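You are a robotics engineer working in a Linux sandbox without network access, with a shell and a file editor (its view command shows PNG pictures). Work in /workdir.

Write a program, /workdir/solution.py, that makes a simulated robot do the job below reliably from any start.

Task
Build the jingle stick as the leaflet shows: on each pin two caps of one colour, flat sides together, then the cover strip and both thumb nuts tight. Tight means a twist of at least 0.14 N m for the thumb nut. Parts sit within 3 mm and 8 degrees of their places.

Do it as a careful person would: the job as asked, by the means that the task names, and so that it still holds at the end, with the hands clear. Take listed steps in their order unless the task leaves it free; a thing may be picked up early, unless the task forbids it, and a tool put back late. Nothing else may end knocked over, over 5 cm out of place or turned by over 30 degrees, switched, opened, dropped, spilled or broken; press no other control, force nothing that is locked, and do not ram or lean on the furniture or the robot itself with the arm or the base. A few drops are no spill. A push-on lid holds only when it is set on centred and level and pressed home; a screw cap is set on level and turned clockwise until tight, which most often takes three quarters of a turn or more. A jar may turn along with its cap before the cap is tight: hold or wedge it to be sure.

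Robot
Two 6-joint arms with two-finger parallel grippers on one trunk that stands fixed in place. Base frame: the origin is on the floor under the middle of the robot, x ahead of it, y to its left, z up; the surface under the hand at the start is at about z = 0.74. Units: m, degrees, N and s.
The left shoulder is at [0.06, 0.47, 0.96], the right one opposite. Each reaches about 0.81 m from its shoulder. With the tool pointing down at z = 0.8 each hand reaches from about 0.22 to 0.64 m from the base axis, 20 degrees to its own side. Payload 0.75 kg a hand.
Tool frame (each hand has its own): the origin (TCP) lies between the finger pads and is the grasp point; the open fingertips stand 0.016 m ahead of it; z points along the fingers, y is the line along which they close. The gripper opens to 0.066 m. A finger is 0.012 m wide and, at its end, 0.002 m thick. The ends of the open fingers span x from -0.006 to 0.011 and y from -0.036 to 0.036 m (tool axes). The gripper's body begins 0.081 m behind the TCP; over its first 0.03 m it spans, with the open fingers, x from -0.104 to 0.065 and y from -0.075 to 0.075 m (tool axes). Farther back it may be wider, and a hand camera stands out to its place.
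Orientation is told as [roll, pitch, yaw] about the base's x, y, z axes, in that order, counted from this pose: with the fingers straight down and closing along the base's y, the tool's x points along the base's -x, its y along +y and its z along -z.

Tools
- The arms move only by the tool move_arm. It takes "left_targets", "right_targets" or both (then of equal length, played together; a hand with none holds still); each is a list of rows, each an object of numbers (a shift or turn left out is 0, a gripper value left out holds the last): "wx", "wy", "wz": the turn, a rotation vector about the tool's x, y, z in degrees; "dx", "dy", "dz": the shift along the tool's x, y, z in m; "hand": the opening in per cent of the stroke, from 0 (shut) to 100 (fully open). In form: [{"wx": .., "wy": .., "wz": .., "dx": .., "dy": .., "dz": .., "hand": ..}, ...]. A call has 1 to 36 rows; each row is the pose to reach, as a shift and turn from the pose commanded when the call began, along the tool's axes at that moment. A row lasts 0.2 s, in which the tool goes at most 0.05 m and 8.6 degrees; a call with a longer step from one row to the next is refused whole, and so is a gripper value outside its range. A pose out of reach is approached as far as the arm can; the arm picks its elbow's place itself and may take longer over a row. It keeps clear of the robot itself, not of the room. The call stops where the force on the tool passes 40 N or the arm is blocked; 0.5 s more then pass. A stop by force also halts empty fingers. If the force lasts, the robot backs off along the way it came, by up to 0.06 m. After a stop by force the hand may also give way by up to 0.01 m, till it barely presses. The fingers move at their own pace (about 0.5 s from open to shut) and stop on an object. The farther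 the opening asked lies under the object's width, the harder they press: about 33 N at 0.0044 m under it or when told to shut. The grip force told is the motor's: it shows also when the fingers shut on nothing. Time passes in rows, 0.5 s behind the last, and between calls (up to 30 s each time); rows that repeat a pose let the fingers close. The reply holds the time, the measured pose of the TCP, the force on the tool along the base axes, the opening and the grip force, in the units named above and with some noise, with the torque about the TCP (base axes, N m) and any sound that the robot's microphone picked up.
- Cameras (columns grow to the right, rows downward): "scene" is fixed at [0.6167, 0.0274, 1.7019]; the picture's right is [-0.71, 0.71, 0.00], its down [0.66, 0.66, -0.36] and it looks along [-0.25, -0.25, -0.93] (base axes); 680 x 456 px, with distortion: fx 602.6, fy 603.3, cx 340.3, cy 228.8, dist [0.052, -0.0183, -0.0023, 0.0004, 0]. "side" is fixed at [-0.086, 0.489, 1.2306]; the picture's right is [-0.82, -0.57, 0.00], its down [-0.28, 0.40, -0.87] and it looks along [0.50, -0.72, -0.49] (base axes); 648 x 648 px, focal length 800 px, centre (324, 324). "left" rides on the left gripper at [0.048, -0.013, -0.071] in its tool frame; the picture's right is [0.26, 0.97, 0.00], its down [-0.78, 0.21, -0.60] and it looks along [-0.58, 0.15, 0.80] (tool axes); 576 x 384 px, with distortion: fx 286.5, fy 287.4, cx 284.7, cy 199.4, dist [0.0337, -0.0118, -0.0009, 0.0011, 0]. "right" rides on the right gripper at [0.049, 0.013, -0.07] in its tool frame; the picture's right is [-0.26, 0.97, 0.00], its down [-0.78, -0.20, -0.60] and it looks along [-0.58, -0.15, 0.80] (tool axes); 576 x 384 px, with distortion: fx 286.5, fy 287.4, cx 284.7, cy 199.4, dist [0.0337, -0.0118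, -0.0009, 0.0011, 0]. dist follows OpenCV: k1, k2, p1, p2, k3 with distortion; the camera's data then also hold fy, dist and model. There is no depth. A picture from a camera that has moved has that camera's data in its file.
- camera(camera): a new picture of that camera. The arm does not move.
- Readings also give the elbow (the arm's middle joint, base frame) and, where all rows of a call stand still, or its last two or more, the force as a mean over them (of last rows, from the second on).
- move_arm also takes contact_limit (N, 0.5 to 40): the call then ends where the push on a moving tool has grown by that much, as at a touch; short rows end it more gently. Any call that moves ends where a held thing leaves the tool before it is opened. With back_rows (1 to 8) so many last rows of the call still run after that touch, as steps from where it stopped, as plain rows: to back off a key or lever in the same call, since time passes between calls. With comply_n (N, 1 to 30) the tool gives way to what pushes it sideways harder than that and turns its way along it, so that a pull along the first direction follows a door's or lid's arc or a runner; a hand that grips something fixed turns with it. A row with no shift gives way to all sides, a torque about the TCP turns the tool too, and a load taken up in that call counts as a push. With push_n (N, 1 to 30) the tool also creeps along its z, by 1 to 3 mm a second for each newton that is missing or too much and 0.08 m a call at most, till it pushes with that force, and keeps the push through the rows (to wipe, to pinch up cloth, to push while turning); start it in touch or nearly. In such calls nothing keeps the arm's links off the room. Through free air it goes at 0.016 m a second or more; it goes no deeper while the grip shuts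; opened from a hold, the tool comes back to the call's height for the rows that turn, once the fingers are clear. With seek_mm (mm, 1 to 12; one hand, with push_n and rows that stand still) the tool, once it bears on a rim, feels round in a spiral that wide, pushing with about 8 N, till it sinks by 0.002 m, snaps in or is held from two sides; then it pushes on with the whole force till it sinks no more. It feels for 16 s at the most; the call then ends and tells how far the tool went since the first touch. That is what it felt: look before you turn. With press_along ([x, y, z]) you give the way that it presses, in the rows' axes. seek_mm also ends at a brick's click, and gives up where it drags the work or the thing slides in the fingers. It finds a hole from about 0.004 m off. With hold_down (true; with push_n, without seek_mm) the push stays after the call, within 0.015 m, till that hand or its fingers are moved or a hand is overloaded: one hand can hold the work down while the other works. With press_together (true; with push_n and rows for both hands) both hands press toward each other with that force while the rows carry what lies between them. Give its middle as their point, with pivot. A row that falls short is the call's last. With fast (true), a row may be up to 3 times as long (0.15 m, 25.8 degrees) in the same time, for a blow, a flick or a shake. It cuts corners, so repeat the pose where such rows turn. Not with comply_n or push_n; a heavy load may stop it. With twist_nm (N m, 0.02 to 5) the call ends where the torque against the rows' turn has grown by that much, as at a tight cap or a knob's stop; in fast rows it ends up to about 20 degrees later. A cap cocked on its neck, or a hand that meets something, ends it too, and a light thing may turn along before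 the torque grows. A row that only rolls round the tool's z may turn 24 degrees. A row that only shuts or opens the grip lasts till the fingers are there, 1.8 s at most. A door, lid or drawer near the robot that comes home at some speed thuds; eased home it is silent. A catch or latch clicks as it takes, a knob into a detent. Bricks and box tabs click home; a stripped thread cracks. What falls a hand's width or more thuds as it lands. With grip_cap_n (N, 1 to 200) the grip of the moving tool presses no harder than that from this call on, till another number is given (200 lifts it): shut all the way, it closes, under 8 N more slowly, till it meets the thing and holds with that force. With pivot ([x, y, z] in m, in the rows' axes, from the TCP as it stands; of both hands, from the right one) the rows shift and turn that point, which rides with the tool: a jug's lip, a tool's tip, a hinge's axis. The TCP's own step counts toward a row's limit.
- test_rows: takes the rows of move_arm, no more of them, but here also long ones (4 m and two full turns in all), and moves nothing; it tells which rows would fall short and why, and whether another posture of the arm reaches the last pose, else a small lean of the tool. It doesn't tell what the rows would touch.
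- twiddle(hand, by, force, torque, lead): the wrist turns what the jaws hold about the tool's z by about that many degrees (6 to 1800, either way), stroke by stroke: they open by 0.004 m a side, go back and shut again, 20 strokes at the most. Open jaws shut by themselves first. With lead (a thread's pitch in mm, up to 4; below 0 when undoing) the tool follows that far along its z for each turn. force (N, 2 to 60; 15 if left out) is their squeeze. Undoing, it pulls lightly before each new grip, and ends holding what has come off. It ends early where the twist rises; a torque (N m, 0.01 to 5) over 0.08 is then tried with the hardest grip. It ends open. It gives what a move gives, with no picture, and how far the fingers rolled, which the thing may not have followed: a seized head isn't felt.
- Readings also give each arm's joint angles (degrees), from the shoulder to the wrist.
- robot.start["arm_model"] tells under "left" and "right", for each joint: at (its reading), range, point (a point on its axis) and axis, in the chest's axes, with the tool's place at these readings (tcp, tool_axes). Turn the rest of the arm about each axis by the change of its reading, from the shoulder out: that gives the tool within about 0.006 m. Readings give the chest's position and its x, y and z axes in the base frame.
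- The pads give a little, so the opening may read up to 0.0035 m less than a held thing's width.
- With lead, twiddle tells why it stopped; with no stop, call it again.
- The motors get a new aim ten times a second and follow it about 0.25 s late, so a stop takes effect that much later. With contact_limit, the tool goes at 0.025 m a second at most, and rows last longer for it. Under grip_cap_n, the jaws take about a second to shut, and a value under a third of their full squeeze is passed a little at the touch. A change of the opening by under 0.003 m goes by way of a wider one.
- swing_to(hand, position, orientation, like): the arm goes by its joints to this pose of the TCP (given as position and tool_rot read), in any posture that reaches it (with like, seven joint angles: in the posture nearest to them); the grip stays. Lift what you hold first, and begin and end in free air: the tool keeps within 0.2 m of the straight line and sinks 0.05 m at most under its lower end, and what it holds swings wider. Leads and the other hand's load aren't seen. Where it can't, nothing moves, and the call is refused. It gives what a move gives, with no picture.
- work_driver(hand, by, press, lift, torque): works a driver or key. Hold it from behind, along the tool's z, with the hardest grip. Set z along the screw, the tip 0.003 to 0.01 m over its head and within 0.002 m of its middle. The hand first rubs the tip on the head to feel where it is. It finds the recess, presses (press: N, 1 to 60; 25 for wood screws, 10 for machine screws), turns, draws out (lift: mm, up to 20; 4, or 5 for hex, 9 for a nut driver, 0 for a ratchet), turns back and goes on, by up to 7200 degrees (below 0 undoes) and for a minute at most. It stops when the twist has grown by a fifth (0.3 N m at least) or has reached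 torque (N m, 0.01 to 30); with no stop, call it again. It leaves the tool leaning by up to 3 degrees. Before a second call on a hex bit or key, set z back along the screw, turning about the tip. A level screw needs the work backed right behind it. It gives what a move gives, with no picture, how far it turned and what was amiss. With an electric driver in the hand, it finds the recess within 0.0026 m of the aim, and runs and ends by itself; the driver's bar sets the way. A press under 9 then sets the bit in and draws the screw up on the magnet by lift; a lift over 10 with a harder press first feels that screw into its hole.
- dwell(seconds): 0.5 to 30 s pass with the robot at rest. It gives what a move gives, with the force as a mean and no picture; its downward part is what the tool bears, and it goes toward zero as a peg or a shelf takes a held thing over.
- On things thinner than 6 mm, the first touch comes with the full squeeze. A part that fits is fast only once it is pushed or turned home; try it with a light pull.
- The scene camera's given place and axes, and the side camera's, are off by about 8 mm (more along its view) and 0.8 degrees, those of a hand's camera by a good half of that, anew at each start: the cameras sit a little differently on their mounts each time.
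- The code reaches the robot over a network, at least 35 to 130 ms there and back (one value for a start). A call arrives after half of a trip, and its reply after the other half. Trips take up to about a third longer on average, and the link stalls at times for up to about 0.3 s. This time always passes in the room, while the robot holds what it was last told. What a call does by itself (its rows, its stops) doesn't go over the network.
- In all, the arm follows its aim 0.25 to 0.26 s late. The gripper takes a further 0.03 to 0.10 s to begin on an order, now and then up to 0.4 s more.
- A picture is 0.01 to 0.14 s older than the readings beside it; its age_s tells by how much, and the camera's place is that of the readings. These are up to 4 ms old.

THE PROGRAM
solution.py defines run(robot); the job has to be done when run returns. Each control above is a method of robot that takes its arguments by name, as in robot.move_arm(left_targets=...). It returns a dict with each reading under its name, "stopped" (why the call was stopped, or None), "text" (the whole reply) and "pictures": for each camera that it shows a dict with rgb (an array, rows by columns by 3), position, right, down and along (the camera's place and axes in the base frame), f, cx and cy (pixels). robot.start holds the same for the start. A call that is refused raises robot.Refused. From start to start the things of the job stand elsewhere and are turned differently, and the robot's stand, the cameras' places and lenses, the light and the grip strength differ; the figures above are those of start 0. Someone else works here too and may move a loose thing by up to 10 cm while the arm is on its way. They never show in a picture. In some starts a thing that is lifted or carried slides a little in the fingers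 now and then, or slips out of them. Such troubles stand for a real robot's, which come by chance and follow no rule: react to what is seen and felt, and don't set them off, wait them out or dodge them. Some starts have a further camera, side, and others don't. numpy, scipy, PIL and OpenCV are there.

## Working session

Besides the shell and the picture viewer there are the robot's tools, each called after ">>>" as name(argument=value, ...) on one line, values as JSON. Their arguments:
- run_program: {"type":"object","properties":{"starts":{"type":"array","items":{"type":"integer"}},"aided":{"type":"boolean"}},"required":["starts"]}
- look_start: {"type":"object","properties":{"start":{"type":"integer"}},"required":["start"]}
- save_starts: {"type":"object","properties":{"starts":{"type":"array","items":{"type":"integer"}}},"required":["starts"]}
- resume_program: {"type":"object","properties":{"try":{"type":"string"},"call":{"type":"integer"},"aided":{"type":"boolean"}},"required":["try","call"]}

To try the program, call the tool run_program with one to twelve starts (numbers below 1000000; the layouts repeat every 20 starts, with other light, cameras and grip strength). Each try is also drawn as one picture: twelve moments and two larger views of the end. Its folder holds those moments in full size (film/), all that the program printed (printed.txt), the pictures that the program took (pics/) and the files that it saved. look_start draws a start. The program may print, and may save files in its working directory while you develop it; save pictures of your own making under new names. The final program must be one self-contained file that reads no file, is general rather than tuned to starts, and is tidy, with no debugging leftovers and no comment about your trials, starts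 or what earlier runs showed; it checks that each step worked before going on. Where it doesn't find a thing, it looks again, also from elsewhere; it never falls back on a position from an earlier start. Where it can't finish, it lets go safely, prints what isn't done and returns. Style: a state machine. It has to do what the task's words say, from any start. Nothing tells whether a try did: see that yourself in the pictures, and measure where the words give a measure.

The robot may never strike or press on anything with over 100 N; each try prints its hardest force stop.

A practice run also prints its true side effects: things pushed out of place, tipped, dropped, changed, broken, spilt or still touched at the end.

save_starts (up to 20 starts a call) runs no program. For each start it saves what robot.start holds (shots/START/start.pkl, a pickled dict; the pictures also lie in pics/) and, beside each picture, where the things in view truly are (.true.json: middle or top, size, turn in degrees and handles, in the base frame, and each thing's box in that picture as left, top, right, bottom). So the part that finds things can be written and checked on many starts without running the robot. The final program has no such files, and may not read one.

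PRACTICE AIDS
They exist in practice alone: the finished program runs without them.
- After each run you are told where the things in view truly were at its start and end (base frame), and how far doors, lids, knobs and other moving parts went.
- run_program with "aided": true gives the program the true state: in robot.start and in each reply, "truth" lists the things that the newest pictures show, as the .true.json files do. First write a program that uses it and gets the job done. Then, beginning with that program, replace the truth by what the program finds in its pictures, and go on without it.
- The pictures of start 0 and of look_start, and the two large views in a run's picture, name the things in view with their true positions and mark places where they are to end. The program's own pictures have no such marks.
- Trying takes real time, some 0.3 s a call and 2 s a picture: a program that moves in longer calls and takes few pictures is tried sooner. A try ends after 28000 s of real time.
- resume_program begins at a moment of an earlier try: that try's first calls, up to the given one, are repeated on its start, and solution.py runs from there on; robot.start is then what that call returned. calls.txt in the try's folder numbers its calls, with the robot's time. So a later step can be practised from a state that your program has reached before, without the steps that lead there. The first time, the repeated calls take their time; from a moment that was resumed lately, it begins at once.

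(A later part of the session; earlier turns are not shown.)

```bash
cd /workdir; cat src/10_base.py src/30_arm.py
```

```text
from contextlib import suppress

import cv2
import numpy as np
from scipy import ndimage
from scipy.spatial.transform import Rotation

MM = 0.001
UP = np.array([0.0, 0.0, 1.0])
HAND_DOWN = np.diag([-1.0, 1.0, -1.0])
SIDES = ("left", "right")


# ----------------------------------------------------------------------------------------------------------------------
# Geometry and least squares
# ----------------------------------------------------------------------------------------------------------------------

def unit(v):
    v = np.asarray(v, float)
    return v / np.maximum(np.linalg.norm(v, axis=-1, keepdims=True), 1e-12)


def length(v):
    return float(np.linalg.norm(v))


def turn(vector):
    """The rotation matrix of a rotation vector (radians)."""
    return cv2.Rodrigues(np.asarray(vector, float))[0]


def turn_of(matrix):
    return Rotation.from_matrix(matrix).as_rotvec()


def yawed(angle):
    return turn([0.0, 0.0, angle])


def heading(angle):
    return np.array([np.cos(angle), np.sin(angle), 0.0])


def wrapped(angle):
    return (angle + np.pi) % (2 * np.pi) - np.pi


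def angle_between(a, b):
    return float(np.arccos(np.clip(unit(a) @ unit(b), -1, 1)))


def nearest_rotation(matrix):
    u, _, vt = np.linalg.svd(matrix)
    return u @ vt


def frame_along(axis):
    """A rotation whose z axis is the given one."""
    z = unit(axis)
    x = unit(np.cross([0.0, 1.0, 0.0] if abs(z[1]) < 0.9 else [1.0, 0.0, 0.0], z))
    return np.column_stack([x, np.cross(z, x), z])


def tool_attitude(yaw, tilt=0.0):
    """Tool axes with the fingers down, leaning by tilt so that their tips point along the heading yaw."""
    return yawed(yaw) @ turn([0.0, -tilt, 0.0]) @ HAND_DOWN


class Pose:
    """A place and the axes of a thing."""

    def __init__(self, p, R=None):
        self.p = np.array(p, float)
        self.R = np.eye(3) if R is None else np.array(R, float)

    def __matmul__(self, other):
        return Pose(self.p + self.R @ other.p, self.R @ other.R)

    def inverse(self):
        return Pose(-self.R.T @ self.p, self.R.T)

    def at(self, local):
        return np.asarray(local, float) @ self.R.T + self.p

    def local(self, points):
        return (np.asarray(points, float) - self.p) @ self.R

    def shifted(self, shift):
        return Pose(self.p + shift, self.R)

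    def nudged(self, step):
        """The pose after a shift step[:3] and a turn step[3:], both along the outer frame's axes."""
        return Pose(self.p + step[:3], turn(step[3:]) @ self.R)

    def toward(self, other, share):
        return Pose(self.p + share * (other.p - self.p), self.R @ turn(share * turn_of(self.R.T @ other.R)))

    @property
    def yaw(self):
        return float(np.arctan2(self.R[1, 0], self.R[0, 0]))

    @property
    def lean(self):
        """How far the z axis is from the vertical, whichever way up."""
        return float(np.arccos(min(1.0, abs(self.R[2, 2]))))


def turn_between(a, b):
    """The angle between the axes of two poses."""
    return length(turn_of(a.R.T @ b.R))


def solve(residuals, start, sigma, rounds=4, centre=None, outlier=2.0):
    """Robust least squares with a Gaussian prior; residuals are in units of their noise. Gives x and its covariance."""
    x = np.array(start, float)
    sigma = np.asarray(sigma, float)
    centre = np.zeros_like(x) if centre is None else centre
    free = np.flatnonzero(sigma > 0)
    covariance = np.zeros((len(x), len(x)))
    for _ in range(rounds):
        r = residuals(x)
        jacobian = np.empty((len(r), len(free)))
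        for column, k in enumerate(free):
            probe = x.copy()
            probe[k] += 1e-6
            jacobian[:, column] = (residuals(probe) - r) * 1e6 * sigma[k]
        weighted = jacobian / (1 + (r / outlier) ** 2)[:, None]
        inverse = np.linalg.inv(weighted.T @ jacobian + np.eye(len(free)))
        x[free] -= sigma[free] * (inverse @ (weighted.T @ r + (x - centre)[free] / sigma[free]))
        covariance[np.ix_(free, free)] = inverse * np.outer(sigma[free], sigma[free])
    return x, covariance


# ----------------------------------------------------------------------------------------------------------------------
# Kinematics
# ----------------------------------------------------------------------------------------------------------------------

class Chain:
    """One arm's joints, as the readings describe them."""

    def __init__(self, start, side):
        model = start["arm_model"][side]
        chest = Pose(start["chest position"], nearest_rotation(np.array(start["chest axes"], float).T))
        self.used = [i for i, axis in enumerate(model["axis"]) if length(axis) > 0.5]
        self.zero = np.radians(model["at"])[self.used]
        self.limits = np.radians(model["range"])[self.used]
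        self.points = chest.at(np.array(model["point"])[self.used])
        self.axes = unit(np.array(model["axis"])[self.used] @ chest.R.T)
        self.tool = chest @ Pose(model["tcp"], nearest_rotation(np.array(model["tool_axes"], float).T))
        self.shoulder = self.points[1]
        self.clockwise = np.sign(self.axes[5] @ self.tool.R[:, 2])
        self.cross = np.array([np.cross(np.eye(3), axis) for axis in self.axes])

    def many(self, q):
        """Tool places, tool axes and Jacobians for an array of joint angles."""
        R = np.tile(np.eye(3), (len(q), 1, 1))
        t = np.zeros((len(q), 3))
        axes, points = [], []
        for i, K in enumerate(self.cross):
            axes.append(R @ self.axes[i])
            points.append(R @ self.points[i] + t)
            a = (q[:, i] - self.zero[i])[:, None, None]
            R = R @ (np.eye(3) + np.sin(a) * K + (1 - np.cos(a)) * (K @ K))
            t = points[-1] - R @ self.points[i]
        p = R @ self.tool.p + t
        axes, points = np.stack(axes, 1), np.stack(points, 1)
        jacobian = np.concatenate([np.cross(axes, p[:, None] - points), axes], 2).transpose(0, 2, 1)
        return p, R @ self.tool.R, jacobian

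    def pose(self, q):
        p, R, _ = self.many(q[None])
        return Pose(p[0], R[0])

    def joints(self, pose, near, model=None):
        """The joint angles next to near that give the pose, and whether it is reached."""
        q = near.copy()
        for _ in range(40):
            p, R, jacobian = (model or self.many)(q[None])
            error = np.r_[pose.p - p[0], 0.3 * turn_of(pose.R @ R[0].T)]
            if length(error) < 2e-6:
                break
            J = jacobian[0] * np.array([1, 1, 1, 0.3, 0.3, 0.3])[:, None]
            step = np.linalg.solve(J.T @ J + (1e-7 + 0.02 * error @ error) * np.eye(6), J.T @ error)
            q += step * min(1.0, 0.5 / np.abs(step).max())
        return q, length(error) < 1e-4


def read_pose(reading, side):
    R = Rotation.from_euler("xyz", reading[side + "_tool_rot"], degrees=True).as_matrix() @ HAND_DOWN
    return Pose(reading[side + "_position"], R)


class Lens:
    """A camera's projection, with distortion."""

    def __init__(self, picture):
        self.f = np.array([picture["f"], picture.get("fy", picture["f"])], float)
        self.c = np.array([picture["cx"], picture["cy"]], float)
        self.dist = np.array(picture.get("dist", np.zeros(5)), float)

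    def pixels(self, points):
        xy = np.clip(points[..., :2] / np.maximum(points[..., 2:], 1e-3), -1.7, 1.7)
        x, y = xy[..., 0], xy[..., 1]
        k1, k2, p1, p2, k3 = self.dist
        r = x * x + y * y
        gain = 1 + r * (k1 + r * (k2 + r * k3))
        bent = [x * gain + 2 * p1 * x * y + p2 * (r + 2 * x * x), y * gain + p1 * (r + 2 * y * y) + 2 * p2 * x * y]
        return np.stack(bent, -1) * self.f + self.c

    def rays(self, uv):
        uv = np.asarray(uv, float)
        K = np.array([[self.f[0], 0, self.c[0]], [0, self.f[1], self.c[1]], [0, 0, 1]])
        xy = cv2.undistortPoints(uv.reshape(-1, 1, 2), K, self.dist).reshape(uv.shape)
        return np.concatenate([xy, np.ones(uv.shape[:-1] + (1,))], -1)


def camera_pose(picture):
    axes = np.array([picture["right"], picture["down"], picture["along"]], float).T
    return Pose(picture["position"], nearest_rotation(axes))


def sample(image, uv):
    """The image's values at an array (rows by columns by 2) of pixel places."""
    uv = uv.astype(np.float32)
    return cv2.remap(image, uv[..., 0], uv[..., 1], cv2.INTER_LINEAR, borderMode=cv2.BORDER_REPLICATE)


# ----------------------------------------------------------------------------------------------------------------------
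# The arms
# ----------------------------------------------------------------------------------------------------------------------

class Setback(Exception):
    """A step did not work; the state machine looks again and decides how to go on."""


def overhead(_):
    """A height for the empty hand that clears everything on the table."""
    return MAT_Z + 0.11


class Arm:
    """One arm: where it truly is, and moves that allow for the friction of its joints."""

    # Spread of the calibration: joint offsets, sag under the arm's weight, shift of the base, camera mount.
    SPREAD = np.r_[0.02, 0.015, 0.015, 0.05, 0.05, 0.05, 0, 0.02, 0.02, 0.02, 0.03, 0, [0.006] * 3,
                   [0.005] * 3, [0.005] * 3]
    # Friction: how far a moving joint trails its aim, how surely it stops, and the least step that a wrist joint makes.
    BAND = np.radians([0.33, 0.87, 0.42, 0.07, 0.09, 0.08])
    DOUBT = np.radians([0.08, 0.18, 0.25, 0.07, 0.1, 0.1])
    JUMP = np.radians([0.0, 0.0, 0.0, 0.5, 0.6, 0.5])
    LEARNING = np.array([0.3, 0.6, 0.38, 0.55, 0.32, 0.4])
    LEAST_ELBOW, WRIST_REACH = np.radians(25), 0.6

    def __init__(self, robot, side):
        self.robot, self.side = robot, side
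        self.sign = 1 if side == "left" else -1
        self.chain = Chain(robot.start, side)
        picture = robot.start["pictures"][side]
        self.nominal_mount = read_pose(robot.start, side).inverse() @ camera_pose(picture)
        self.cast = mat_colour(picture["rgb"])
        self.calibration = np.zeros(len(self.SPREAD))
        self.q = self.chain.zero.copy()
        self.take(robot.start)
        self.aim = self.q.copy()
        self.bias = np.zeros(6)
        self.band = self.BAND.copy()
        self.way = np.zeros(6)

    def take(self, reply):
        """Notes the readings. The joint angles are told coarsely, so the tool's pose refines them."""
        q, pose = np.radians(reply[self.side + "_joint angles"])[self.chain.used], read_pose(reply, self.side)
        p, R, jacobian = self.chain.many(q[None])
        weights = np.repeat([20.0, 1.5], 3)
        J, error = jacobian[0] * weights[:, None], np.r_[pose.p - p[0], turn_of(pose.R @ R[0].T)] * weights
        self.q = q + np.linalg.solve(J.T @ J + np.eye(6), J.T @ error)
        self.width = reply[self.side + "_grip_width"]
        self.squeeze = reply[self.side + "_finger_force"]
        self.force = np.array(reply[self.side + "_contact_force"], float)
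        self.twist = float(reply[self.side + "_ft_torque"][2])

    # Where the hand truly is

    def true_many(self, q, calibration=None):
        c = self.calibration if calibration is None else calibration
        lever = self.chain.many(q)[2][:, 2]
        p, R, jacobian = self.chain.many(q + c[:6] + c[6:12] * lever)
        return p + c[12:15], R, jacobian

    def true_pose(self, q):
        p, R, _ = self.true_many(q[None])
        return Pose(p[0], R[0])

    @property
    def tool(self):
        return self.true_pose(self.q)

    @property
    def mount(self):
        return self.nominal_mount.nudged(self.calibration[15:])

    def bearing(self, point):
        """The heading from the shoulder to a point."""
        return float(np.arctan2(*(point - self.chain.shoulder)[1::-1]))

    def slack(self, pose):
        """How much farther out than this the wrist could go."""
        return self.WRIST_REACH - length(pose.at([0, 0, -0.2]) - self.chain.shoulder)

    def posture(self, pose):
        """Joint angles, elbow up, that truly give the pose with room to spare; None if there are none."""
        if not 0 < self.slack(pose) < 0.4:
            return None
        bearing = self.bearing(pose.at([0, 0, -0.2]))
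        guess = np.radians([0.0, 25.0, 75.0, 0.0, 80.0, 0.0])
        guess[0] = bearing * np.sign(self.chain.axes[0, 2])
        spin = wrapped(np.arctan2(-pose.R[0, 1], pose.R[1, 1]) - bearing)
        guess[5] = spin * np.sign(self.chain.axes[5, 2])
        q, reached = self.chain.joints(pose, guess, self.true_many)
        low, high = self.chain.limits.T + np.radians([[4], [-4]])
        fits = (q > low).all() and (q < high).all() and q[2] > self.LEAST_ELBOW and q[4] > np.radians(15)
        return q if reached and fits else None

    # Moving

    def follow(self, path, grip=None):
        """Takes the joints through a list of angles, a row or a few for each. A joint that moves is aimed beyond its goal
        by the friction's dead band; at rest it is aimed at the band's middle, so that it does not creep on."""
        q, way, aims = self.q, np.zeros(6), [self.aim]
        for goal in path:
            moving = np.abs(goal - q) > np.radians([0.03, 0.02, 0.03, 0.06, 0.05, 0.08])
            q, way = np.where(moving, goal, q), np.where(moving, np.sign(goal - q), way)
            aims.append(q + self.bias + way * self.band)
        before = self.q
        self.play(aims + [aims[-1], q + self.bias], grip)
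        slipped = np.sign(self.q - before) * (way == 0) * (np.abs(self.q - before) > np.radians(0.15))
        self.learn(way + slipped, np.clip(q - self.q - slipped * self.band, -0.025, 0.025))

    def play(self, aims, grip):
        """Aims the joints at a list of angles, the first being the present aim."""
        steps = []
        for last, aim in zip(aims, aims[1:]):
            a, b = self.chain.pose(last), self.chain.pose(aim)
            steps += list(np.linspace(last, aim, int(max(length(b.p - a.p) / 0.045, turn_between(a, b) / 0.14)) + 2)[1:])
        for part in np.array_split(steps, (len(steps) + 35) // 36):
            start = self.chain.pose(self.aim).inverse()
            stopped = self.send([self.row(start @ self.chain.pose(aim), grip) for aim in part], part[-1])
            if stopped:
                raise Setback(stopped)

    def learn(self, way, miss):
        """Corrects the friction model by where the joints that moved came to rest."""
        reversed_ = way * self.way < 0
        self.band = np.clip(self.band + 0.06 * reversed_ * way * miss, 0.6 * self.BAND, 1.5 * self.BAND)
        self.bias += self.LEARNING * miss * np.abs(way)
        self.way = np.where(way != 0, way, self.way)

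    @staticmethod
    def row(step, grip):
        row = dict(zip(("dx", "dy", "dz", "wx", "wy", "wz"), np.r_[step.p, np.degrees(turn_of(step.R))].tolist()))
        if grip is not None:
            row["hand"] = float(np.clip(100 * grip / STROKE, 0, 100))
        return row

    def send(self, rows, aim, **options):
        """Plays rows that end with the joints aimed at aim, and tells why they were stopped if they were."""
        try:
            reply = self.robot.move_arm(**{self.side + "_targets": rows}, **options)
        except self.robot.Refused as refusal:
            raise Setback(f"a move was refused: {refusal}") from refusal
        self.take(reply)
        self.aim = self.q + self.bias if reply["stopped"] else aim
        return reply["stopped"]

    def line(self, pose, step=0.01, grip=None):
        """Goes straight to a true pose, by step metres a row."""
        start, q, path = self.tool, self.q, []
        rows = int(max(length(pose.p - start.p) / step, turn_between(start, pose) / min(12 * step, 0.11))) + 1
        for k in range(rows):
            q, reached = self.chain.joints(start.toward(pose, (k + 1) / rows), q, self.true_many)
            if not reached:
                raise Setback("a move is out of reach")
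            path.append(q)
        self.follow(path, grip)

    def lift(self, height, grip=None):
        self.follow(self.riser(self.q, self.tool.p[2] + height, 0.006)[1:], grip)

    def glide(self, place, step=0.003):
        """Goes straight to a place without turning."""
        self.line(Pose(place, self.tool.R), step)

    def settle(self, pose, within, height, lean, tries=6, slant=(0.0, 0.0)):
        """Creeps up on a true pose, or on the line through it with that slant, until it is met. The big joints stop less
        surely than the wrist's, so each step uses those that promise the smallest miss."""
        weigh = np.diag(1 / np.array([within, within, height, lean, lean, 0.005]))
        weigh[:2, 2] = -np.array(slant) / within
        for attempt in range(tries):
            p, R, jacobian = self.true_many(self.q[None])
            miss = weigh @ np.r_[pose.p - p[0], turn_of(pose.R @ R[0].T)]
            if max(length(miss[:2]), abs(miss[2]), length(miss[3:5]), abs(miss[5])) < 1 + 0.12 * attempt:
                return
            J, options = weigh @ jacobian[0], []
            for big in np.ndindex(2, 2, 2):
                step = np.linalg.lstsq(J * np.r_[big, 1, 1, 1], miss, rcond=None)[0] * np.r_[big, 1, 1, 1]
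                doubt = (step != 0) * np.where(step * self.way < 0, 1.5, 1.0) * self.DOUBT
                options.append((length(J @ step - miss) ** 2 + length(J * doubt) ** 2, step))
            step = min(options, key=lambda option: option[0])[1]
            step[np.linalg.norm(J * step, axis=0) < 0.4] = 0
            run_up = np.sign(step) * self.JUMP * (np.abs(step) < self.JUMP)
            rows = int(length((jacobian[0] @ step)[:3]) / 0.004) + 1
            self.follow([self.q - run_up] * 2 * int(run_up.any()) + list(np.linspace(self.q, self.q + step, rows + 1)[1:]))

    def thread(self, pose, within, lean, depth):
        """Passes down through a true pose more exactly than a straight move would, along the arc of the shoulder alone,
        and tells whether it got to about that depth below."""
        shoulder = self.true_many(self.q[None])[2][0, :3, 1]
        arc = shoulder / shoulder[2]
        self.settle(pose.shifted(0.0065 * arc), within, 0.003, lean, 16, arc[:2])
        for _ in range(3):
            dip = np.eye(6)[1] * (pose.p[2] - depth - self.tool.p[2]) / shoulder[2]
            self.follow(list(np.linspace(self.q, self.q + dip, 4)[1:]))
            if self.tool.p[2] < pose.p[2] - 0.65 * depth:
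                return True
        return False

    def swing_path(self, start, goal):
        """A path by the joints, in steps that a row can take."""
        p, R, _ = self.chain.many(np.linspace(start, goal, 13))
        shift = np.linalg.norm(np.diff(p, axis=0), axis=1).max() * 12
        spin = max(length(turn_of(a.T @ b)) for a, b in zip(R, R[1:])) * 12
        return list(np.linspace(start, goal, int(max(shift / 0.036, spin / 0.12)) + 2)[1:])

    def at_height(self, q, z):
        """The joint angles that put the tool straight above or below where q does."""
        pose = self.true_pose(q)
        moved, reached = self.chain.joints(pose.shifted(UP * (z - pose.p[2])), q, self.true_many)
        return moved if reached else q

    def riser(self, q, z, step=0.015):
        """The joint angles on the way straight up to the height z."""
        path, start = [q], self.true_pose(q).p[2]
        for height in np.linspace(start, z, int(np.ceil(max(z - start, 0) / step)) + 1)[1:]:
            path.append(self.at_height(path[-1], height))
        return path

    def travel(self, pose, floor, grip=None):
        """Goes to a true pose through free air; floor gives the least height for each tool pose on the way."""
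        goal = self.posture(pose)
        if goal is None:
            raise Setback("a place is out of reach")
        here = self.tool
        if length((pose.p - here.p)[:2]) < 0.015 and turn_between(here, pose) < 0.15:
            return self.line(pose, 0.012, grip)
        swing = [self.q] + self.swing_path(self.q, goal)
        heights = ndimage.maximum_filter1d([floor(self.true_pose(q)) for q in swing], 3)
        heights = np.maximum(heights, np.linspace(here.p[2], pose.p[2], len(swing)))
        over = [self.at_height(q, z) for q, z in zip(swing[1:-1], heights[1:-1])]
        self.follow(self.riser(self.q, heights[0])[1:] + over + self.riser(goal, heights[-1])[::-1], grip)

    @property
    def wrist(self):
        """The last joint's angle, counted clockwise as seen from the arm."""
        return self.q[5] * self.chain.clockwise

    def roll(self, angle, pace, **options):
        """Turns the hand clockwise about its own axis, by pace radians a row, and tells why it stopped if it did."""
        turns = np.linspace(0, np.degrees(angle), int(abs(angle) / pace) + 2)[1:]
        aim = self.aim + angle * self.chain.clockwise * np.eye(6)[5]
        return self.send([{"wz": float(degrees)} for degrees in turns], aim, **options)

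    def grip(self, width):
        """Opens or shuts the fingers with the arm at rest."""
        self.send([self.row(Pose(np.zeros(3)), width)], self.aim)

    # Looking

    def look(self):
        return View(self.robot.camera(camera=self.side)["pictures"][self.side], self.cast, self)

    def look_pose(self, target, yaw, tilt, distance):
        """The tool pose from which a point shows in the free part of the picture, ahead of the fingertips."""
        R = tool_attitude(yaw, tilt)
        spot = self.mount.p + distance * unit([-0.3, 0.05 * self.sign, 1.0])
        return Pose(target - R @ spot, R)

    def park(self):
        place = self.chain.shoulder + [0.29, 0.0, 0.0]
        place[1:] = 0.5 * self.sign, TABLE_Z + 0.27
        if length(self.tool.p - place) > 0.03:
            self.travel(Pose(place, HAND_DOWN), overhead)
```

```bash
cd /workdir; cat src/50_world.py src/55_plan.py
```

```text
# ----------------------------------------------------------------------------------------------------------------------
# What lies where
# ----------------------------------------------------------------------------------------------------------------------

FLIP = Pose(np.zeros(3), turn([np.pi, 0.0, 0.0]))


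def spun(angle):
    return Pose(np.zeros(3), yawed(angle))


def upright(pose):
    """The pose of a round part, told with its z axis up."""
    return pose if pose.R[2, 2] >= 0 else pose @ FLIP


def levelled(pose):
    axis = pose.R[:, 2] * np.sign(pose.R[2, 2])
    return Pose(pose.p, turn(unit(np.cross(axis, UP)) * pose.lean) @ pose.R)


class Part:
    """A loose part. While it is lost, its pose is where it was last known to be."""

    WIDTHS = {"cap": 0.0305, "nut": 0.0196, "strip": 0.021, "paddle": 0.0405}

    def __init__(self, kind, colour=None):
        self.kind, self.colour = kind, colour
        self.round = kind in ("cap", "nut")
        self.width = self.WIDTHS[kind]
        self.opening = self.width + 0.018
        self.pose, self.lost, self.seat, self.offset = None, True, None, None

    def __str__(self):
        return f"{self.colour} cap" if self.colour else self.kind

    def suits(self, seat):
        return (self.kind, self.colour) == (seat.kind, seat.colour)

    @property
    def flat_up(self):
        return self.pose.R[2, 2] > 0

    def hull(self, pose, margin=0.0):
        """Points on the rims of the part, top and bottom."""
        if self.round:
            radii, height = ((CAP_FLAT, CAP_RIM), CAP_HEIGHT) if self.kind == "cap" else ((NUT_RADIUS,) * 2, NUT_HEIGHT)
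            rims = [circle(radius + margin, s * UP * (height / 2 + margin), 16)[0] for radius, s in zip(radii, (1, -1))]
            return pose.at(np.concatenate(rims))
        if self.kind == "strip":
            (end, half), start, top = STRIP_HALF, -STRIP_HALF[0], STRIP_HEIGHT
        else:
            start, end, half, top = HEAD_END, HANDLE_END, HEAD_HALF, PADDLE_TOP
        return pose.at([[x, s * (half + margin), z] for x in np.linspace(start - margin, end + margin, 16)
                        for s in (1, -1) for z in (-margin, top + margin)])

    def outlines(self, pose, view):
        if self.kind == "cap":
            return cap_outlines(pose, view, self.colour)
        return {"nut": nut_outlines, "strip": strip_outlines, "paddle": paddle_outlines}[self.kind](pose, view)

    def columns(self, pose):
        """Upright cylinders (x, y, radius, top) that hold the part."""
        if self.round:
            radius = CAP_RIM if self.kind == "cap" else NUT_RADIUS + 0.001
            return np.array([[*pose.p[:2], radius, self.hull(pose)[:, 2].max()]])
        if self.kind == "strip":
            posts = [(x, STRIP_HALF[1], STRIP_HEIGHT) for x in np.linspace(-0.114, 0.114, 30)]
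        else:
            posts = [(x, HEAD_HALF, PADDLE_TOP) for x in np.linspace(-0.108, 0.11, 20)]
            posts += [(x, 0.0145, PADDLE_TOP) for x in np.linspace(0.12, 0.226, 12)]
            posts += [(x, 0.0012, PIN_TOP) for x in PIN_X.values()]
            posts += [(x, radius, top) for x in STUD_X for radius, top in ((0.008, POST_TOP), (0.002, STUD_TOP))]
        posts = np.array(posts)
        tops = pose.at(posts * [1, 0, 1])
        return np.column_stack([tops[:, :2], posts[:, 1], tops[:, 2]])


class Seat:
    """A place on the paddle, and the part that sits there. entry is how far above it a part meets its pin or stud."""

    def __init__(self, name, kind, x, z, entry, colour=None, flat_up=True):
        self.name, self.kind, self.colour, self.flat_up = name, kind, colour, flat_up
        self.place, self.entry = np.array([x, 0.0, z]), entry
        self.part, self.tight = None, False


def leaflet_steps():
    def cap(colour, lower):
        z, sheet = PADDLE_TOP + CAP_HEIGHT * (0.5 if lower else 1.5), PADDLE_TOP + CAP_HEIGHT - lower * MM
        return Seat(f"the {'lower' if lower else 'upper'} {colour} cap", "cap", PIN_X[colour], z, PIN_TOP - sheet, colour, lower)

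    caps = [cap("blue", True), cap("blue", False)] + [cap(c, lower) for lower in (True, False) for c in COLOURS[1:]]
    z = NUT_HOME + NUT_TRAVEL
    nuts = [Seat(f"the thumb nut at the {end}", "nut", x, z, STUD_TOP + NUT_HEIGHT / 2 - z)
            for end, x in zip(("head", "handle"), STUD_X)]
    return caps + [Seat("the cover strip", "strip", 0.0, POST_TOP, STUD_TOP - POST_TOP)] + nuts


def find_board(views):
    """The pose of the mat's middle, x pointing away from the robot, or None."""
    pitch = 0.004
    xs, ys = np.meshgrid(np.arange(0.1, 0.72, pitch), np.arange(-0.8, 0.8, pitch), indexing="ij")
    ground = np.stack([xs, ys, np.full_like(xs, MAT_Z)], -1)
    grey, count = np.zeros(xs.shape), np.zeros(xs.shape)
    for view in views:
        uv = view.pixels(ground)
        shown = sample(view.free, uv) * (view.pose.local(ground)[..., 2] > 0.05) * (xs > PLATFORM_X)
        grey += shown * sample((2 * view.score("mat") * ramp(view.bright, 35, 55) - 1).astype(np.float32), uv)
        count += shown
    votes = (grey / np.maximum(count, 1)).astype(np.float32)
    size = tuple(int(round(2 * half / pitch)) for half in BOARD_HALF[::-1])
    best = None
    for degrees in np.arange(-15, 15.1, 0.75):
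        warp = cv2.getRotationMatrix2D((xs.shape[1] / 2, xs.shape[0] / 2), degrees, 1.0)
        inner = cv2.boxFilter(cv2.warpAffine(votes, warp, xs.shape[::-1]), -1, size, borderType=cv2.BORDER_CONSTANT)
        _, value, _, at = cv2.minMaxLoc(inner)
        if best is None or value > best[0]:
            best = value, degrees, cv2.invertAffineTransform(warp) @ [at[0] - 0.5, at[1] - 0.5, 1]
    value, degrees, (column, row) = best
    return Pose([0.1 + row * pitch, -0.8 + column * pitch, MAT_Z], yawed(-np.radians(degrees))) if value > 0.2 else None


def glimpses(view, part):
    """Places where a patch in the picture may be a round part like this one."""
    low, high = (0.017, 0.052) if part.kind == "cap" else (0.0075, 0.036)
    for outline, _ in view.blobs(part.colour or "brass"):
        middle, long, broad = footprint(view, outline, MAT_Z + 0.007)
        if low < broad and 1.5 * low < long < high and length(middle - view.pose.p) < 0.6:
            if view.around(outline, view.free, 1.0).mean() > 0.7 and on_work_surface(view, outline):
                yield middle


def paddle_guesses(view):
    """Poses that would put the paddle's handle or two of its dots where the picture shows such patches."""
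    for outline, _ in view.blobs("red"):
        points = view.on_level(cv2.convexHull(outline)[:, 0], MAT_Z + 0.008)
        centre, sides, degrees = cv2.minAreaRect((points[:, :2] / MM).astype(np.float32))
        if 95 < max(sides) < 140 and 20 < min(sides) < 50:
            for yaw in np.radians(degrees + 90 * (sides[1] > sides[0]) + np.array([0, 180])):
                yield Pose(np.r_[np.array(centre) * MM, MAT_Z] - heading(yaw) * (NECK + HANDLE_END) / 2, yawed(yaw))
    dots = [(PIN_X[kind[:-4]], view.on_level(uv, z)) for kind, uv, z, _ in find_marks(view) if kind.endswith(" dot")]
    for (x, a), (next_x, b) in zip(dots, dots[1:]):
        if next_x > x and abs(length(b - a) - (next_x - x)) < 0.005:
            yaw = np.arctan2(*(b - a)[1::-1])
            yield Pose(a - heading(yaw) * x - UP * PADDLE_TOP, yawed(yaw))


def strip_guesses(view):
    """Poses that would put two neighbouring holes of the strip where the picture shows dark spots."""
    spots = [view.on_level(uv, MAT_Z + PEDESTAL + STRIP_HEIGHT) for uv, _ in strip_holes(view)]
    pairs = [(a, b) for i, a in enumerate(spots) for b in spots[:i] if 0.037 < length(b - a) < 0.05]
    for a, b in sorted(pairs, key=lambda pair: length(pair[0] - view.pose.p))[:3]:
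        yaw = np.arctan2(*(b - a)[1::-1])
        for x in (-0.087, -0.044, 0.0, 0.044, 0.087):
            yield Pose((a + b) / 2 - heading(yaw) * x - UP * STRIP_HEIGHT, yawed(yaw))


def showing(views, points, count):
    """The views that show most of the points, the nearest first."""
    scores = [view.sees(points).mean() ** 3 / length(view.pose.p - points.mean(0)) for view in views]
    return [views[i] for i in np.argsort(scores)[::-1][:count] if views[i].sees(points).mean() > 0.45]


def hand_points(width):
    """Points on the fingers and on the gripper's body, in tool axes."""
    points = []
    for d in (0, 4, 8, 13, 19, 27, 37, 50):
        for x in np.linspace(-2 - 0.36 * d, 8.5 + 0.21 * d, 3):
            points += [[x, s * (width / MM / 2 + y), 16 - d] for y in (0, 2.3 + 0.42 * d) for s in (1, -1)]
    points += [[x, y, z] for x in (-104, -20, 65) for y in (-75, 0, 75) for z in (-81, -150)]
    points += [[x, y, -60] for x in (35, 72) for y in (-35, 35)]
    return np.array(points) * MM


class Bench:
    """What is known of the things on the table, and the room that they leave."""

    def __init__(self):
        self.paddle, self.strip = Part("paddle"), Part("strip")
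        self.loose = [Part("cap", colour) for colour in COLOURS for _ in range(2)]
        self.loose += [self.strip, Part("nut"), Part("nut")]
        self.seats = leaflet_steps()
        self.board, self.fixtures = None, []

    # Seats

    def seat_pose(self, seat):
        return self.paddle.pose @ Pose(seat.place)

    def sits(self, seat, pose):
        """Whether a part with this pose is in the seat."""
        miss = self.seat_pose(seat).local(pose.p)
        if seat.kind == "strip":
            ends = self.seat_pose(seat).local(pose.at([[x, 0, 0] for x in STUD_X]))
            return np.abs(np.abs(ends) - [STUD_X[1], 0, 0]).max() < 0.0035
        if seat.kind == "nut":
            return length(miss[:2]) < 0.005 and abs(miss[2] + 0.001) < 0.007
        return (pose.R[2, 2] > 0) == seat.flat_up and length(miss[:2]) < 0.0032 and abs(miss[2]) < 0.003 and pose.lean < 0.14

    def fill(self, seat, part, pose):
        seat.part, part.seat, part.lost = part, seat, False
        part.offset = levelled(self.paddle.pose.inverse() @ pose)
        play = (part.offset.p - seat.place)[:2] * 0.6
        part.offset.p[:2] = seat.place[:2] + play * min(1.0, MM / (length(play) + 1e-9))
        part.offset.p[2] = part.offset.p[2] if part.kind == "nut" else seat.place[2]
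        part.pose = self.paddle.pose @ part.offset

    @staticmethod
    def empty(seat):
        seat.part.seat, seat.part.lost = None, True
        seat.part, seat.tight = None, False

    def put(self, part, pose):
        """Notes where a part is; what sits on the paddle goes along with it."""
        part.pose, part.lost = pose, False
        if part is self.paddle:
            for seat in self.seats:
                if seat.part:
                    seat.part.pose = pose @ seat.part.offset

    # Finding and measuring

    def outlines(self, part):
        """The outlines of a part that can be told from what is round it, as a function of its pose and a view."""
        if part is self.paddle:
            return self.assembly_outlines
        twins = [twin.hull(twin.pose, 0.0003) for twin in self.lookalikes(part)]
        return lambda pose, view: [outline.behind(twins, pose, view) for outline in part.outlines(pose, view)]

    def assembly_outlines(self, pose, view):
        """What shows of the paddle, and the silhouettes of the parts that sit on it."""
        places = {part: pose @ part.offset if part.seat else part.pose for part in self.loose if not part.lost}
        hulls = {part: part.hull(place, 0.0008 if part.seat else 0.0025) for part, place in places.items()}
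        found = [outline.behind(hulls.values(), pose, view) for outline in self.paddle.outlines(pose, view)]
        for rider in (seat.part for seat in self.seats if seat.part and not (seat.colour and self.strip.seat)):
            others = [hull for part, hull in hulls.items()
                      if part in self.lookalikes(rider) or hull[:, 2].max() > hulls[rider][:, 2].max() + MM]
            edge = rider.outlines(places[rider], view)[0].behind(others, places[rider], view)
            found.append(edge.riding(rider.offset, 1.2 * MM))
        return found

    def lookalikes(self, part):
        """The other round parts of about this one's colour whose places are known."""
        return [other for other in self.loose if part.round and other.round and other is not part and not other.lost
                and (other.colour or "yellow") == (part.colour or "yellow")]

    def believable(self, part, fit):
        """Whether a fit meets the edges in the pictures, and leaves other parts their room."""
        apart = [fit.pose.p - other.pose.p for other in self.lookalikes(part)]
        clash = any(length(gap[:2]) < 0.016 and abs(gap[2]) < 0.0035 for gap in apart)
        return fit.support() > (0.55 if part.round else 0.45) and not clash and (part.round or fit.weakest() > 0.2)

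    def fit_round(self, part, place, views):
        """The best fit of a round part near a place, trying each way that it may lie."""
        def best_of(axes, spread):
            return min((Fit(self.outlines(part), Pose(place, frame_along(axis)), views, spread, 0.005) for axis in axes),
                       key=lambda fit: fit.cost)

        lean = 0.05 if part.kind == "cap" else 0.015
        best = best_of([UP, -UP] if part.kind == "cap" else [UP], (0.006, 0.006, 0.006, lean, lean, 0))
        if best.support() < 0.85 or best.pose.lean > 2 * lean:
            tilts = (0.6, 1.57) if part.kind == "nut" else (0.4, 2.74)
            axes = [turn(tilt * heading(a)) @ UP for tilt in tilts for a in np.arange(0, 6.2, np.pi / 3)]
            other = best_of(axes, (0.006, 0.006, 0.006, 0.3, 0.3, 0.3))
            best = other if other.cost < 0.8 * best.cost and other.pose.lean > 0.33 * (part.kind == "nut") else best
        return best

    def fit_long(self, part, guess, views, search):
        """The fit of the strip or the paddle; it is taken to lie level unless that fits badly."""
        height = 0.0005 if part is self.paddle else 0.004
        level = levelled(Pose(np.r_[guess.p[:2], MAT_Z] if part is self.paddle else guess.p, guess.R))
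        best = Fit(self.outlines(part), level, views, (search, search, height, 0.002, 0.002, 0.1), search)
        if best.support() < 0.75:
            other = Fit(self.outlines(part), guess, views, (search, search, 0.006, 0.1, 0.05, 0.1), search)
            best = other if other.cost < 0.7 * best.cost else best
        return best

    def note_fit(self, part, fit):
        askew = fit.pose.lean > (0.1 if part.round else 0.02)
        self.put(part, fit.pose if askew else levelled(fit.pose))

    def identify(self, part, views):
        """Finds a part in the views, apart from the others of its kind, and tells whether it did."""
        fits = []
        if part.round:
            taken = [other.pose.p for other in self.lookalikes(part)]
            places = [self.seat_pose(seat).p for seat in self.seats if part.pose and not seat.part and part.suits(seat)
                      and length(self.seat_pose(seat).p - part.pose.p) < 0.03]
            for place in [place for view in views for place in glimpses(view, part)]:
                if all(length((place - other)[:2]) > 0.016 for other in taken):
                    taken.append(place)
                    places.append(place)
            for place in places:
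                chosen = showing(views, part.hull(Pose(place), 0.003), 3)
                fits += [self.fit_round(part, place, chosen)] if chosen else []
        else:
            for view in views:
                for guess in strip_guesses(view) if part is self.strip else paddle_guesses(view):
                    chosen = showing(views, guess.at([[x, 0, 0] for x in np.linspace(-0.12, 0.12, 13)]), 2)
                    if chosen and not any(length(fit.pose.p - guess.p) < 0.01 for fit in fits):
                        fits.append(self.fit_long(part, guess, chosen, 0.012))
        best = max((fit for fit in fits if self.believable(part, fit)), key=lambda fit: sum(map(sum, fit.met)), default=None)
        if best:
            self.note_fit(part, best)
            note("found", part, part.pose.p, part.pose.R[:, 2], np.degrees(part.pose.yaw), best.support())
        return not part.lost

    def measure(self, part, views):
        """Brings a part's pose up to date from views of where it is thought to be."""
        if part.round:
            fit = self.fit_round(part, part.pose.p, views)
        else:
            fit = self.fit_long(part, part.pose, views, 0.006)
        note("measure", part, fit.pose.p, "moved", (fit.pose.p - part.pose.p) / MM, np.degrees(fit.pose.yaw - part.pose.yaw) * (not part.round), "lean", np.degrees(fit.pose.lean), fit.met[-1], fit.shown[-1], fit.error[:2] / MM)
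        if not self.believable(part, fit):
            part.lost = True
            raise Setback(f"the {part} is not where it was")
        self.note_fit(part, fit)

    def note_pedestals(self):
        """The caps and the strip are served on pedestals, which stay when they are gone."""
        for part in self.loose:
            if not part.lost and part.kind == "cap":
                self.fixtures.append([*part.pose.p[:2], 0.014, MAT_Z + PEDESTAL])
        if not self.strip.lost:
            self.fixtures += [[*self.strip.pose.at([x, y, 0])[:2], 0.008, MAT_Z + PEDESTAL]
                              for x in (-0.087, 0.087) for y in (-0.016, 0.0, 0.016)]

    # Room

    def columns(self, spare=None):
        """Upright cylinders that hold everything but the part spare and what sits on it."""
        parts = [part for part in [self.paddle] + self.loose
                 if not part.lost and part is not spare and not (part.seat and spare is self.paddle)]
        return np.concatenate([np.reshape(self.fixtures, (-1, 4))] + [part.columns(part.pose) for part in parts])

    def surroundings(self, part, pose):
        """The columns round a part that lies at pose: those no higher than its underside, and the others."""
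        columns = self.columns(part)
        low = columns[:, 3] < part.hull(pose)[:, 2].min() + 0.0025
        return columns[low], columns[~low]

    def inside_board(self, points):
        """How far within the board's edges the points are."""
        return (BOARD_HALF - np.abs(self.board.local(points)[:, :2])).min(1)

    def ground(self, points):
        return np.where(self.inside_board(points) > -0.004, MAT_Z, TABLE_Z)

    def headroom(self, points, columns, margin):
        """How high the points stay over the ground, and over the columns that come within margin of them."""
        beside = np.linalg.norm(points[:, None, :2] - columns[:, :2], axis=2) < columns[:, 2] + margin
        tops = np.where(beside, columns[:, 3], 0.0).max(1, initial=0.0)
        return float((points[:, 2] - np.maximum(tops, self.ground(points))).min())

    @staticmethod
    def clearance(points, columns):
        """How far the points stay from the columns and from the robot's platform."""
        apart = np.linalg.norm(points[:, None, :2] - columns[:, :2], axis=2) - columns[:, 2]
        platform = np.maximum(points[:, 0] - PLATFORM_X, points[:, 2] - PLATFORM_TOP).min() - 0.012
        return float(np.maximum(apart, points[:, 2:] - columns[:, 3]).min(initial=platform))

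    def elbow_room(self, points):
        """How far the points stay from the room behind and beside the board in which the leaflet and other things stand."""
        x, y, z = self.board.local(points).T
        return min(np.maximum.reduce([0.17 + 0.5 * z - x, np.abs(y) - 0.32, z - 0.28]).min(),
                   np.maximum.reduce([0.05 - x, 0.38 - np.abs(y), z - 0.045]).min())


# ----------------------------------------------------------------------------------------------------------------------
# Planning: which arm grips a part, and how
# ----------------------------------------------------------------------------------------------------------------------

def shortfall(value, wanted, scale):
    return max(0.0, wanted - value) / scale


def tool_yaw(tool):
    return float(np.arctan2(-tool.R[0, 1], tool.R[1, 1]))


class Grip:
    """A way to take a part: the arm, its tool's heading and lean, and what it costs."""

    def __init__(self, arm, yaw, tilt, cost):
        self.arm, self.yaw, self.tilt, self.cost = arm, yaw, tilt, cost


class Planner:
    PAD = np.array([0.0025, 0.0, 0.0118])
    TILTS = np.radians([0, 8, 16, 22, 28, 34])
    SPINS = np.radians(np.arange(-180, 180, 15))
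    STEEPEST = np.radians(35)

    def __init__(self, bench, arms):
        self.bench, self.arms = bench, arms

    def strain(self, arm, tool, width, columns, margin):
        """The cost of a tool pose: a twisted wrist, a stretched arm, little room. It is infinite if the pose won't do."""
        across = wrapped(tool_yaw(tool) - arm.bearing(tool.p))
        slack = min(arm.slack(tool), arm.slack(tool.shifted(0.04 * UP)))
        if abs(across) > np.radians(140) or slack < margin or angle_between(tool.R[:, 2], -UP) > self.STEEPEST + 0.03:
            return np.inf
        points = tool.at(hand_points(width))
        room = self.bench.clearance(points, columns)
        if room < -0.003:
            return np.inf
        return (0.3 * across ** 2 + shortfall(slack, 0.06, 0.03) + shortfall(room, 0.005, 0.002)
                + shortfall(self.bench.elbow_room(points), 0.005, 0.02))

    def easiest(self, arm, tools, width, columns, margin):
        """The cheapest of the tool poses that the arm can take up, as (cost, pose), or None."""
        costs = [self.strain(arm, tool, width, columns, margin) for tool in tools]
        return next(((costs[k], tools[k]) for k in np.argsort(costs)[:5]
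                     if costs[k] < np.inf and arm.posture(tools[k]) is not None), None)

    @staticmethod
    def grip_line(part, pose):
        """The heading that the tool must keep to, one way or the other; None for a round part that lies flat."""
        if not part.round:
            return pose.yaw
        return float(np.arctan2(pose.R[1, 2], pose.R[0, 2])) if pose.lean > 0.12 else None

    def grasp(self, part, pose, yaw, tilt, along=None):
        """The tool pose that grips a part lying at pose, heading about yaw, with the fingertips clear of what is below."""
        line = self.grip_line(part, pose)
        if line is not None:
            yaw = line + np.pi * np.round(wrapped(yaw - line) / np.pi)
        if part.round:
            rise = 0.0015 if part.kind == "nut" else -0.0025 if pose.R[2, 2] > 0 else 0.001
            spot = pose.p + UP * (rise if line is None else 0.0)
        elif part.kind == "strip":
            spot = pose.at(UP * STRIP_HEIGHT / 2)
        else:
            spot = pose.at([0.035 if along is None else along, 0.0, 0.007])
        R = tool_attitude(yaw, tilt)
        tool = Pose(spot - R @ self.PAD, R)
        below = self.bench.surroundings(part, pose)[0]
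        tips = tool.at(np.concatenate([hand_points(width)[:12] for width in (part.width, part.opening)]))
        return tool.shifted(UP * shortfall(self.bench.headroom(tips, below, 0.0), 0.0009, 1.0))

    def grips(self, arm, part, pose):
        """Ways for an arm to take a part lying at pose, the most upright first."""
        line, columns = self.grip_line(part, pose), self.bench.surroundings(part, pose)[1]
        if line is None:
            choices = [(self.SPINS, tilt) for tilt in self.TILTS]
        else:
            tilts = sorted({*self.TILTS, *-self.TILTS}, key=abs)
            choices = [([yaw], tilt) for tilt in tilts for yaw in (line, line + np.pi)]
        for yaws, tilt in choices:
            if arm.slack(self.grasp(part, pose, arm.bearing(pose.p) if line is None else yaws[0], tilt)) > 0:
                best = self.easiest(arm, [self.grasp(part, pose, yaw, tilt) for yaw in yaws], part.opening, columns, 0.008)
                if best:
                    yield Grip(arm, tool_yaw(best[1]), tilt, best[0] + 3 * abs(tilt))

    def stance(self, arm, part, held, target, margin=0.0):
        """The easiest tool pose that puts a part, held like this, at target or a pose as good, as (cost, pose), or None."""
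        spins = self.SPINS if part.round else (0.0, np.pi) if part.kind == "strip" else (0.0,)
        tools = [target @ spun(spin) @ held.inverse() for spin in spins]
        return self.easiest(arm, tools, part.width + 0.008, self.bench.surroundings(part, target)[1], margin)

    def tippable(self, held):
        """How a part would be held if it leaned in the hand no more than the hand can make up for."""
        axis, lean = held.R[:, 2], angle_between(held.R[:, 2], -UP)
        return Pose(held.p, turn(unit(np.cross(axis, -UP)) * max(0.0, lean - self.STEEPEST)) @ held.R)

    def route(self, part, pose, target, tipping=False):
        """The best grip that brings a part from pose to target, or None. With tipping it may be let go aslant."""
        options = []
        for arm in self.arms:
            if length((target.p - arm.chain.shoulder)[:2]) > 0.72:
                continue
            for grip in self.grips(arm, part, pose):
                if options and 3 * abs(grip.tilt) > min(option.cost for option in options):
                    break
                held = self.grasp(part, pose, grip.yaw, grip.tilt).inverse() @ upright(pose)
                lean = angle_between(held.R[:, 2], -UP)
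                stance = self.stance(arm, part, self.tippable(held) if tipping else held, target, 0.012)
                if stance:
                    grip.cost += stance[0] + 2 * lean + 12 * shortfall(self.STEEPEST, lean, 1.0)
                    options.append(grip)
        return min(options, key=lambda option: option.cost, default=None)

    # Places on the mat

    def spots(self, part, pitch):
        """Poses in which a part would lie free on the mat, with the room round it: (room, pose)."""
        board, columns = self.bench.board, self.bench.columns(part)
        own = part.columns(Pose(np.zeros(3)))
        own = own[::2] if len(own) > 1 else own
        if part.round:
            yaws, z = [0.0], part.hull(Pose(np.zeros(3)))[:, 2].max()
        else:
            lengthwise = board.yaw + np.pi / 2 + np.pi * np.round(wrapped(part.pose.yaw - board.yaw - np.pi / 2) / np.pi)
            yaws, z = lengthwise + np.radians([0, -7, 7, -14, 14]), 0.0
        for x in np.arange(-0.12, 0.121, pitch):
            for y in np.arange(-0.32, 0.321, 0.02):
                for yaw in yaws:
                    pose = Pose(board.at([x, y, z]), yawed(yaw))
                    centres = pose.at(own[:, :3] * [1, 1, 0])
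                    borne = own[:, 0] < NECK
                    if (self.bench.inside_board(centres) - own[:, 2])[borne].min() > 0.004:
                        apart = np.linalg.norm(centres[:, None, :2] - columns[:, :2], axis=2) - columns[:, 2]
                        yield (apart - own[:, 2:3]).min(initial=1.0), pose

    def turners(self, paddle):
        """For each stud of a paddle with this pose, the arm that turns its nut, and the least slack that they have."""
        studs = paddle.at([[x, 0, NUT_HOME + 0.013] for x in STUD_X])
        arms = self.arms if studs[0, 1] > studs[1, 1] else self.arms[::-1]
        return arms, min(arm.slack(Pose(stud, HAND_DOWN)) for arm, stud in zip(arms, studs))

    def workable(self):
        """Whether the paddle lies flat, and so that one hand can hold it while the other turns a nut, either way round."""
        paddle = self.bench.paddle.pose
        return paddle.lean < 0.02 and self.turners(paddle)[1] > 0.012

    def paddle_move(self):
        """The grip and the target of a move that makes the paddle workable, or None."""
        paddle, options = self.bench.paddle, []
        for room, pose in self.spots(paddle, 0.01):
            slack = self.turners(pose)[1]
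            if room > 0.008 and slack > 0.02:
                edge = self.bench.inside_board(pose.at([[x, 0, 0] for x in STUD_X])).min()
                cost = (shortfall(room, 0.03, 0.008) + shortfall(slack, 0.06, 0.02) + shortfall(edge, 0.04, 0.01)
                        + 4 * length(pose.p - paddle.pose.p) + abs(np.cos(pose.yaw - self.bench.board.yaw)))
                options.append((cost, pose))
        for _, pose in sorted(options, key=lambda option: option[0])[:25]:
            grip = self.route(paddle, paddle.pose, pose)
            if grip:
                return grip, pose
        return None

    def staging(self, part, arms, near):
        """Free places on the mat for a part, the handiest first: within easy reach of the arms, and close to near."""
        def cost(room, pose):
            slack = min(arm.slack(Pose(pose.p, HAND_DOWN)) for arm in arms)
            return (shortfall(room, 0.04, 0.01) + shortfall(slack, 0.04, 0.02) + 3 * length(pose.p - near)
                    + shortfall(self.bench.inside_board(pose.p[None])[0], 0.05, 0.01))

        spots = [spot for spot in self.spots(part, 0.02) if spot[0] > 0.012]
        return [pose for _, pose in sorted(spots, key=lambda spot: cost(*spot))]

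    def detour(self, part, target):
        """The grip and the place of a move after which a part lies flat and can be taken to target, or None."""
        arms = [min(self.arms, key=lambda arm: length(pose.p - arm.chain.shoulder)) for pose in (part.pose, target)]
        for spot in self.staging(part, arms, part.pose.p)[:12]:
            grip = self.route(part, part.pose, spot, tipping=True)
            if grip and self.route(part, spot if part.flat_up else spot @ FLIP, target):
                return grip, spot
        return None
```

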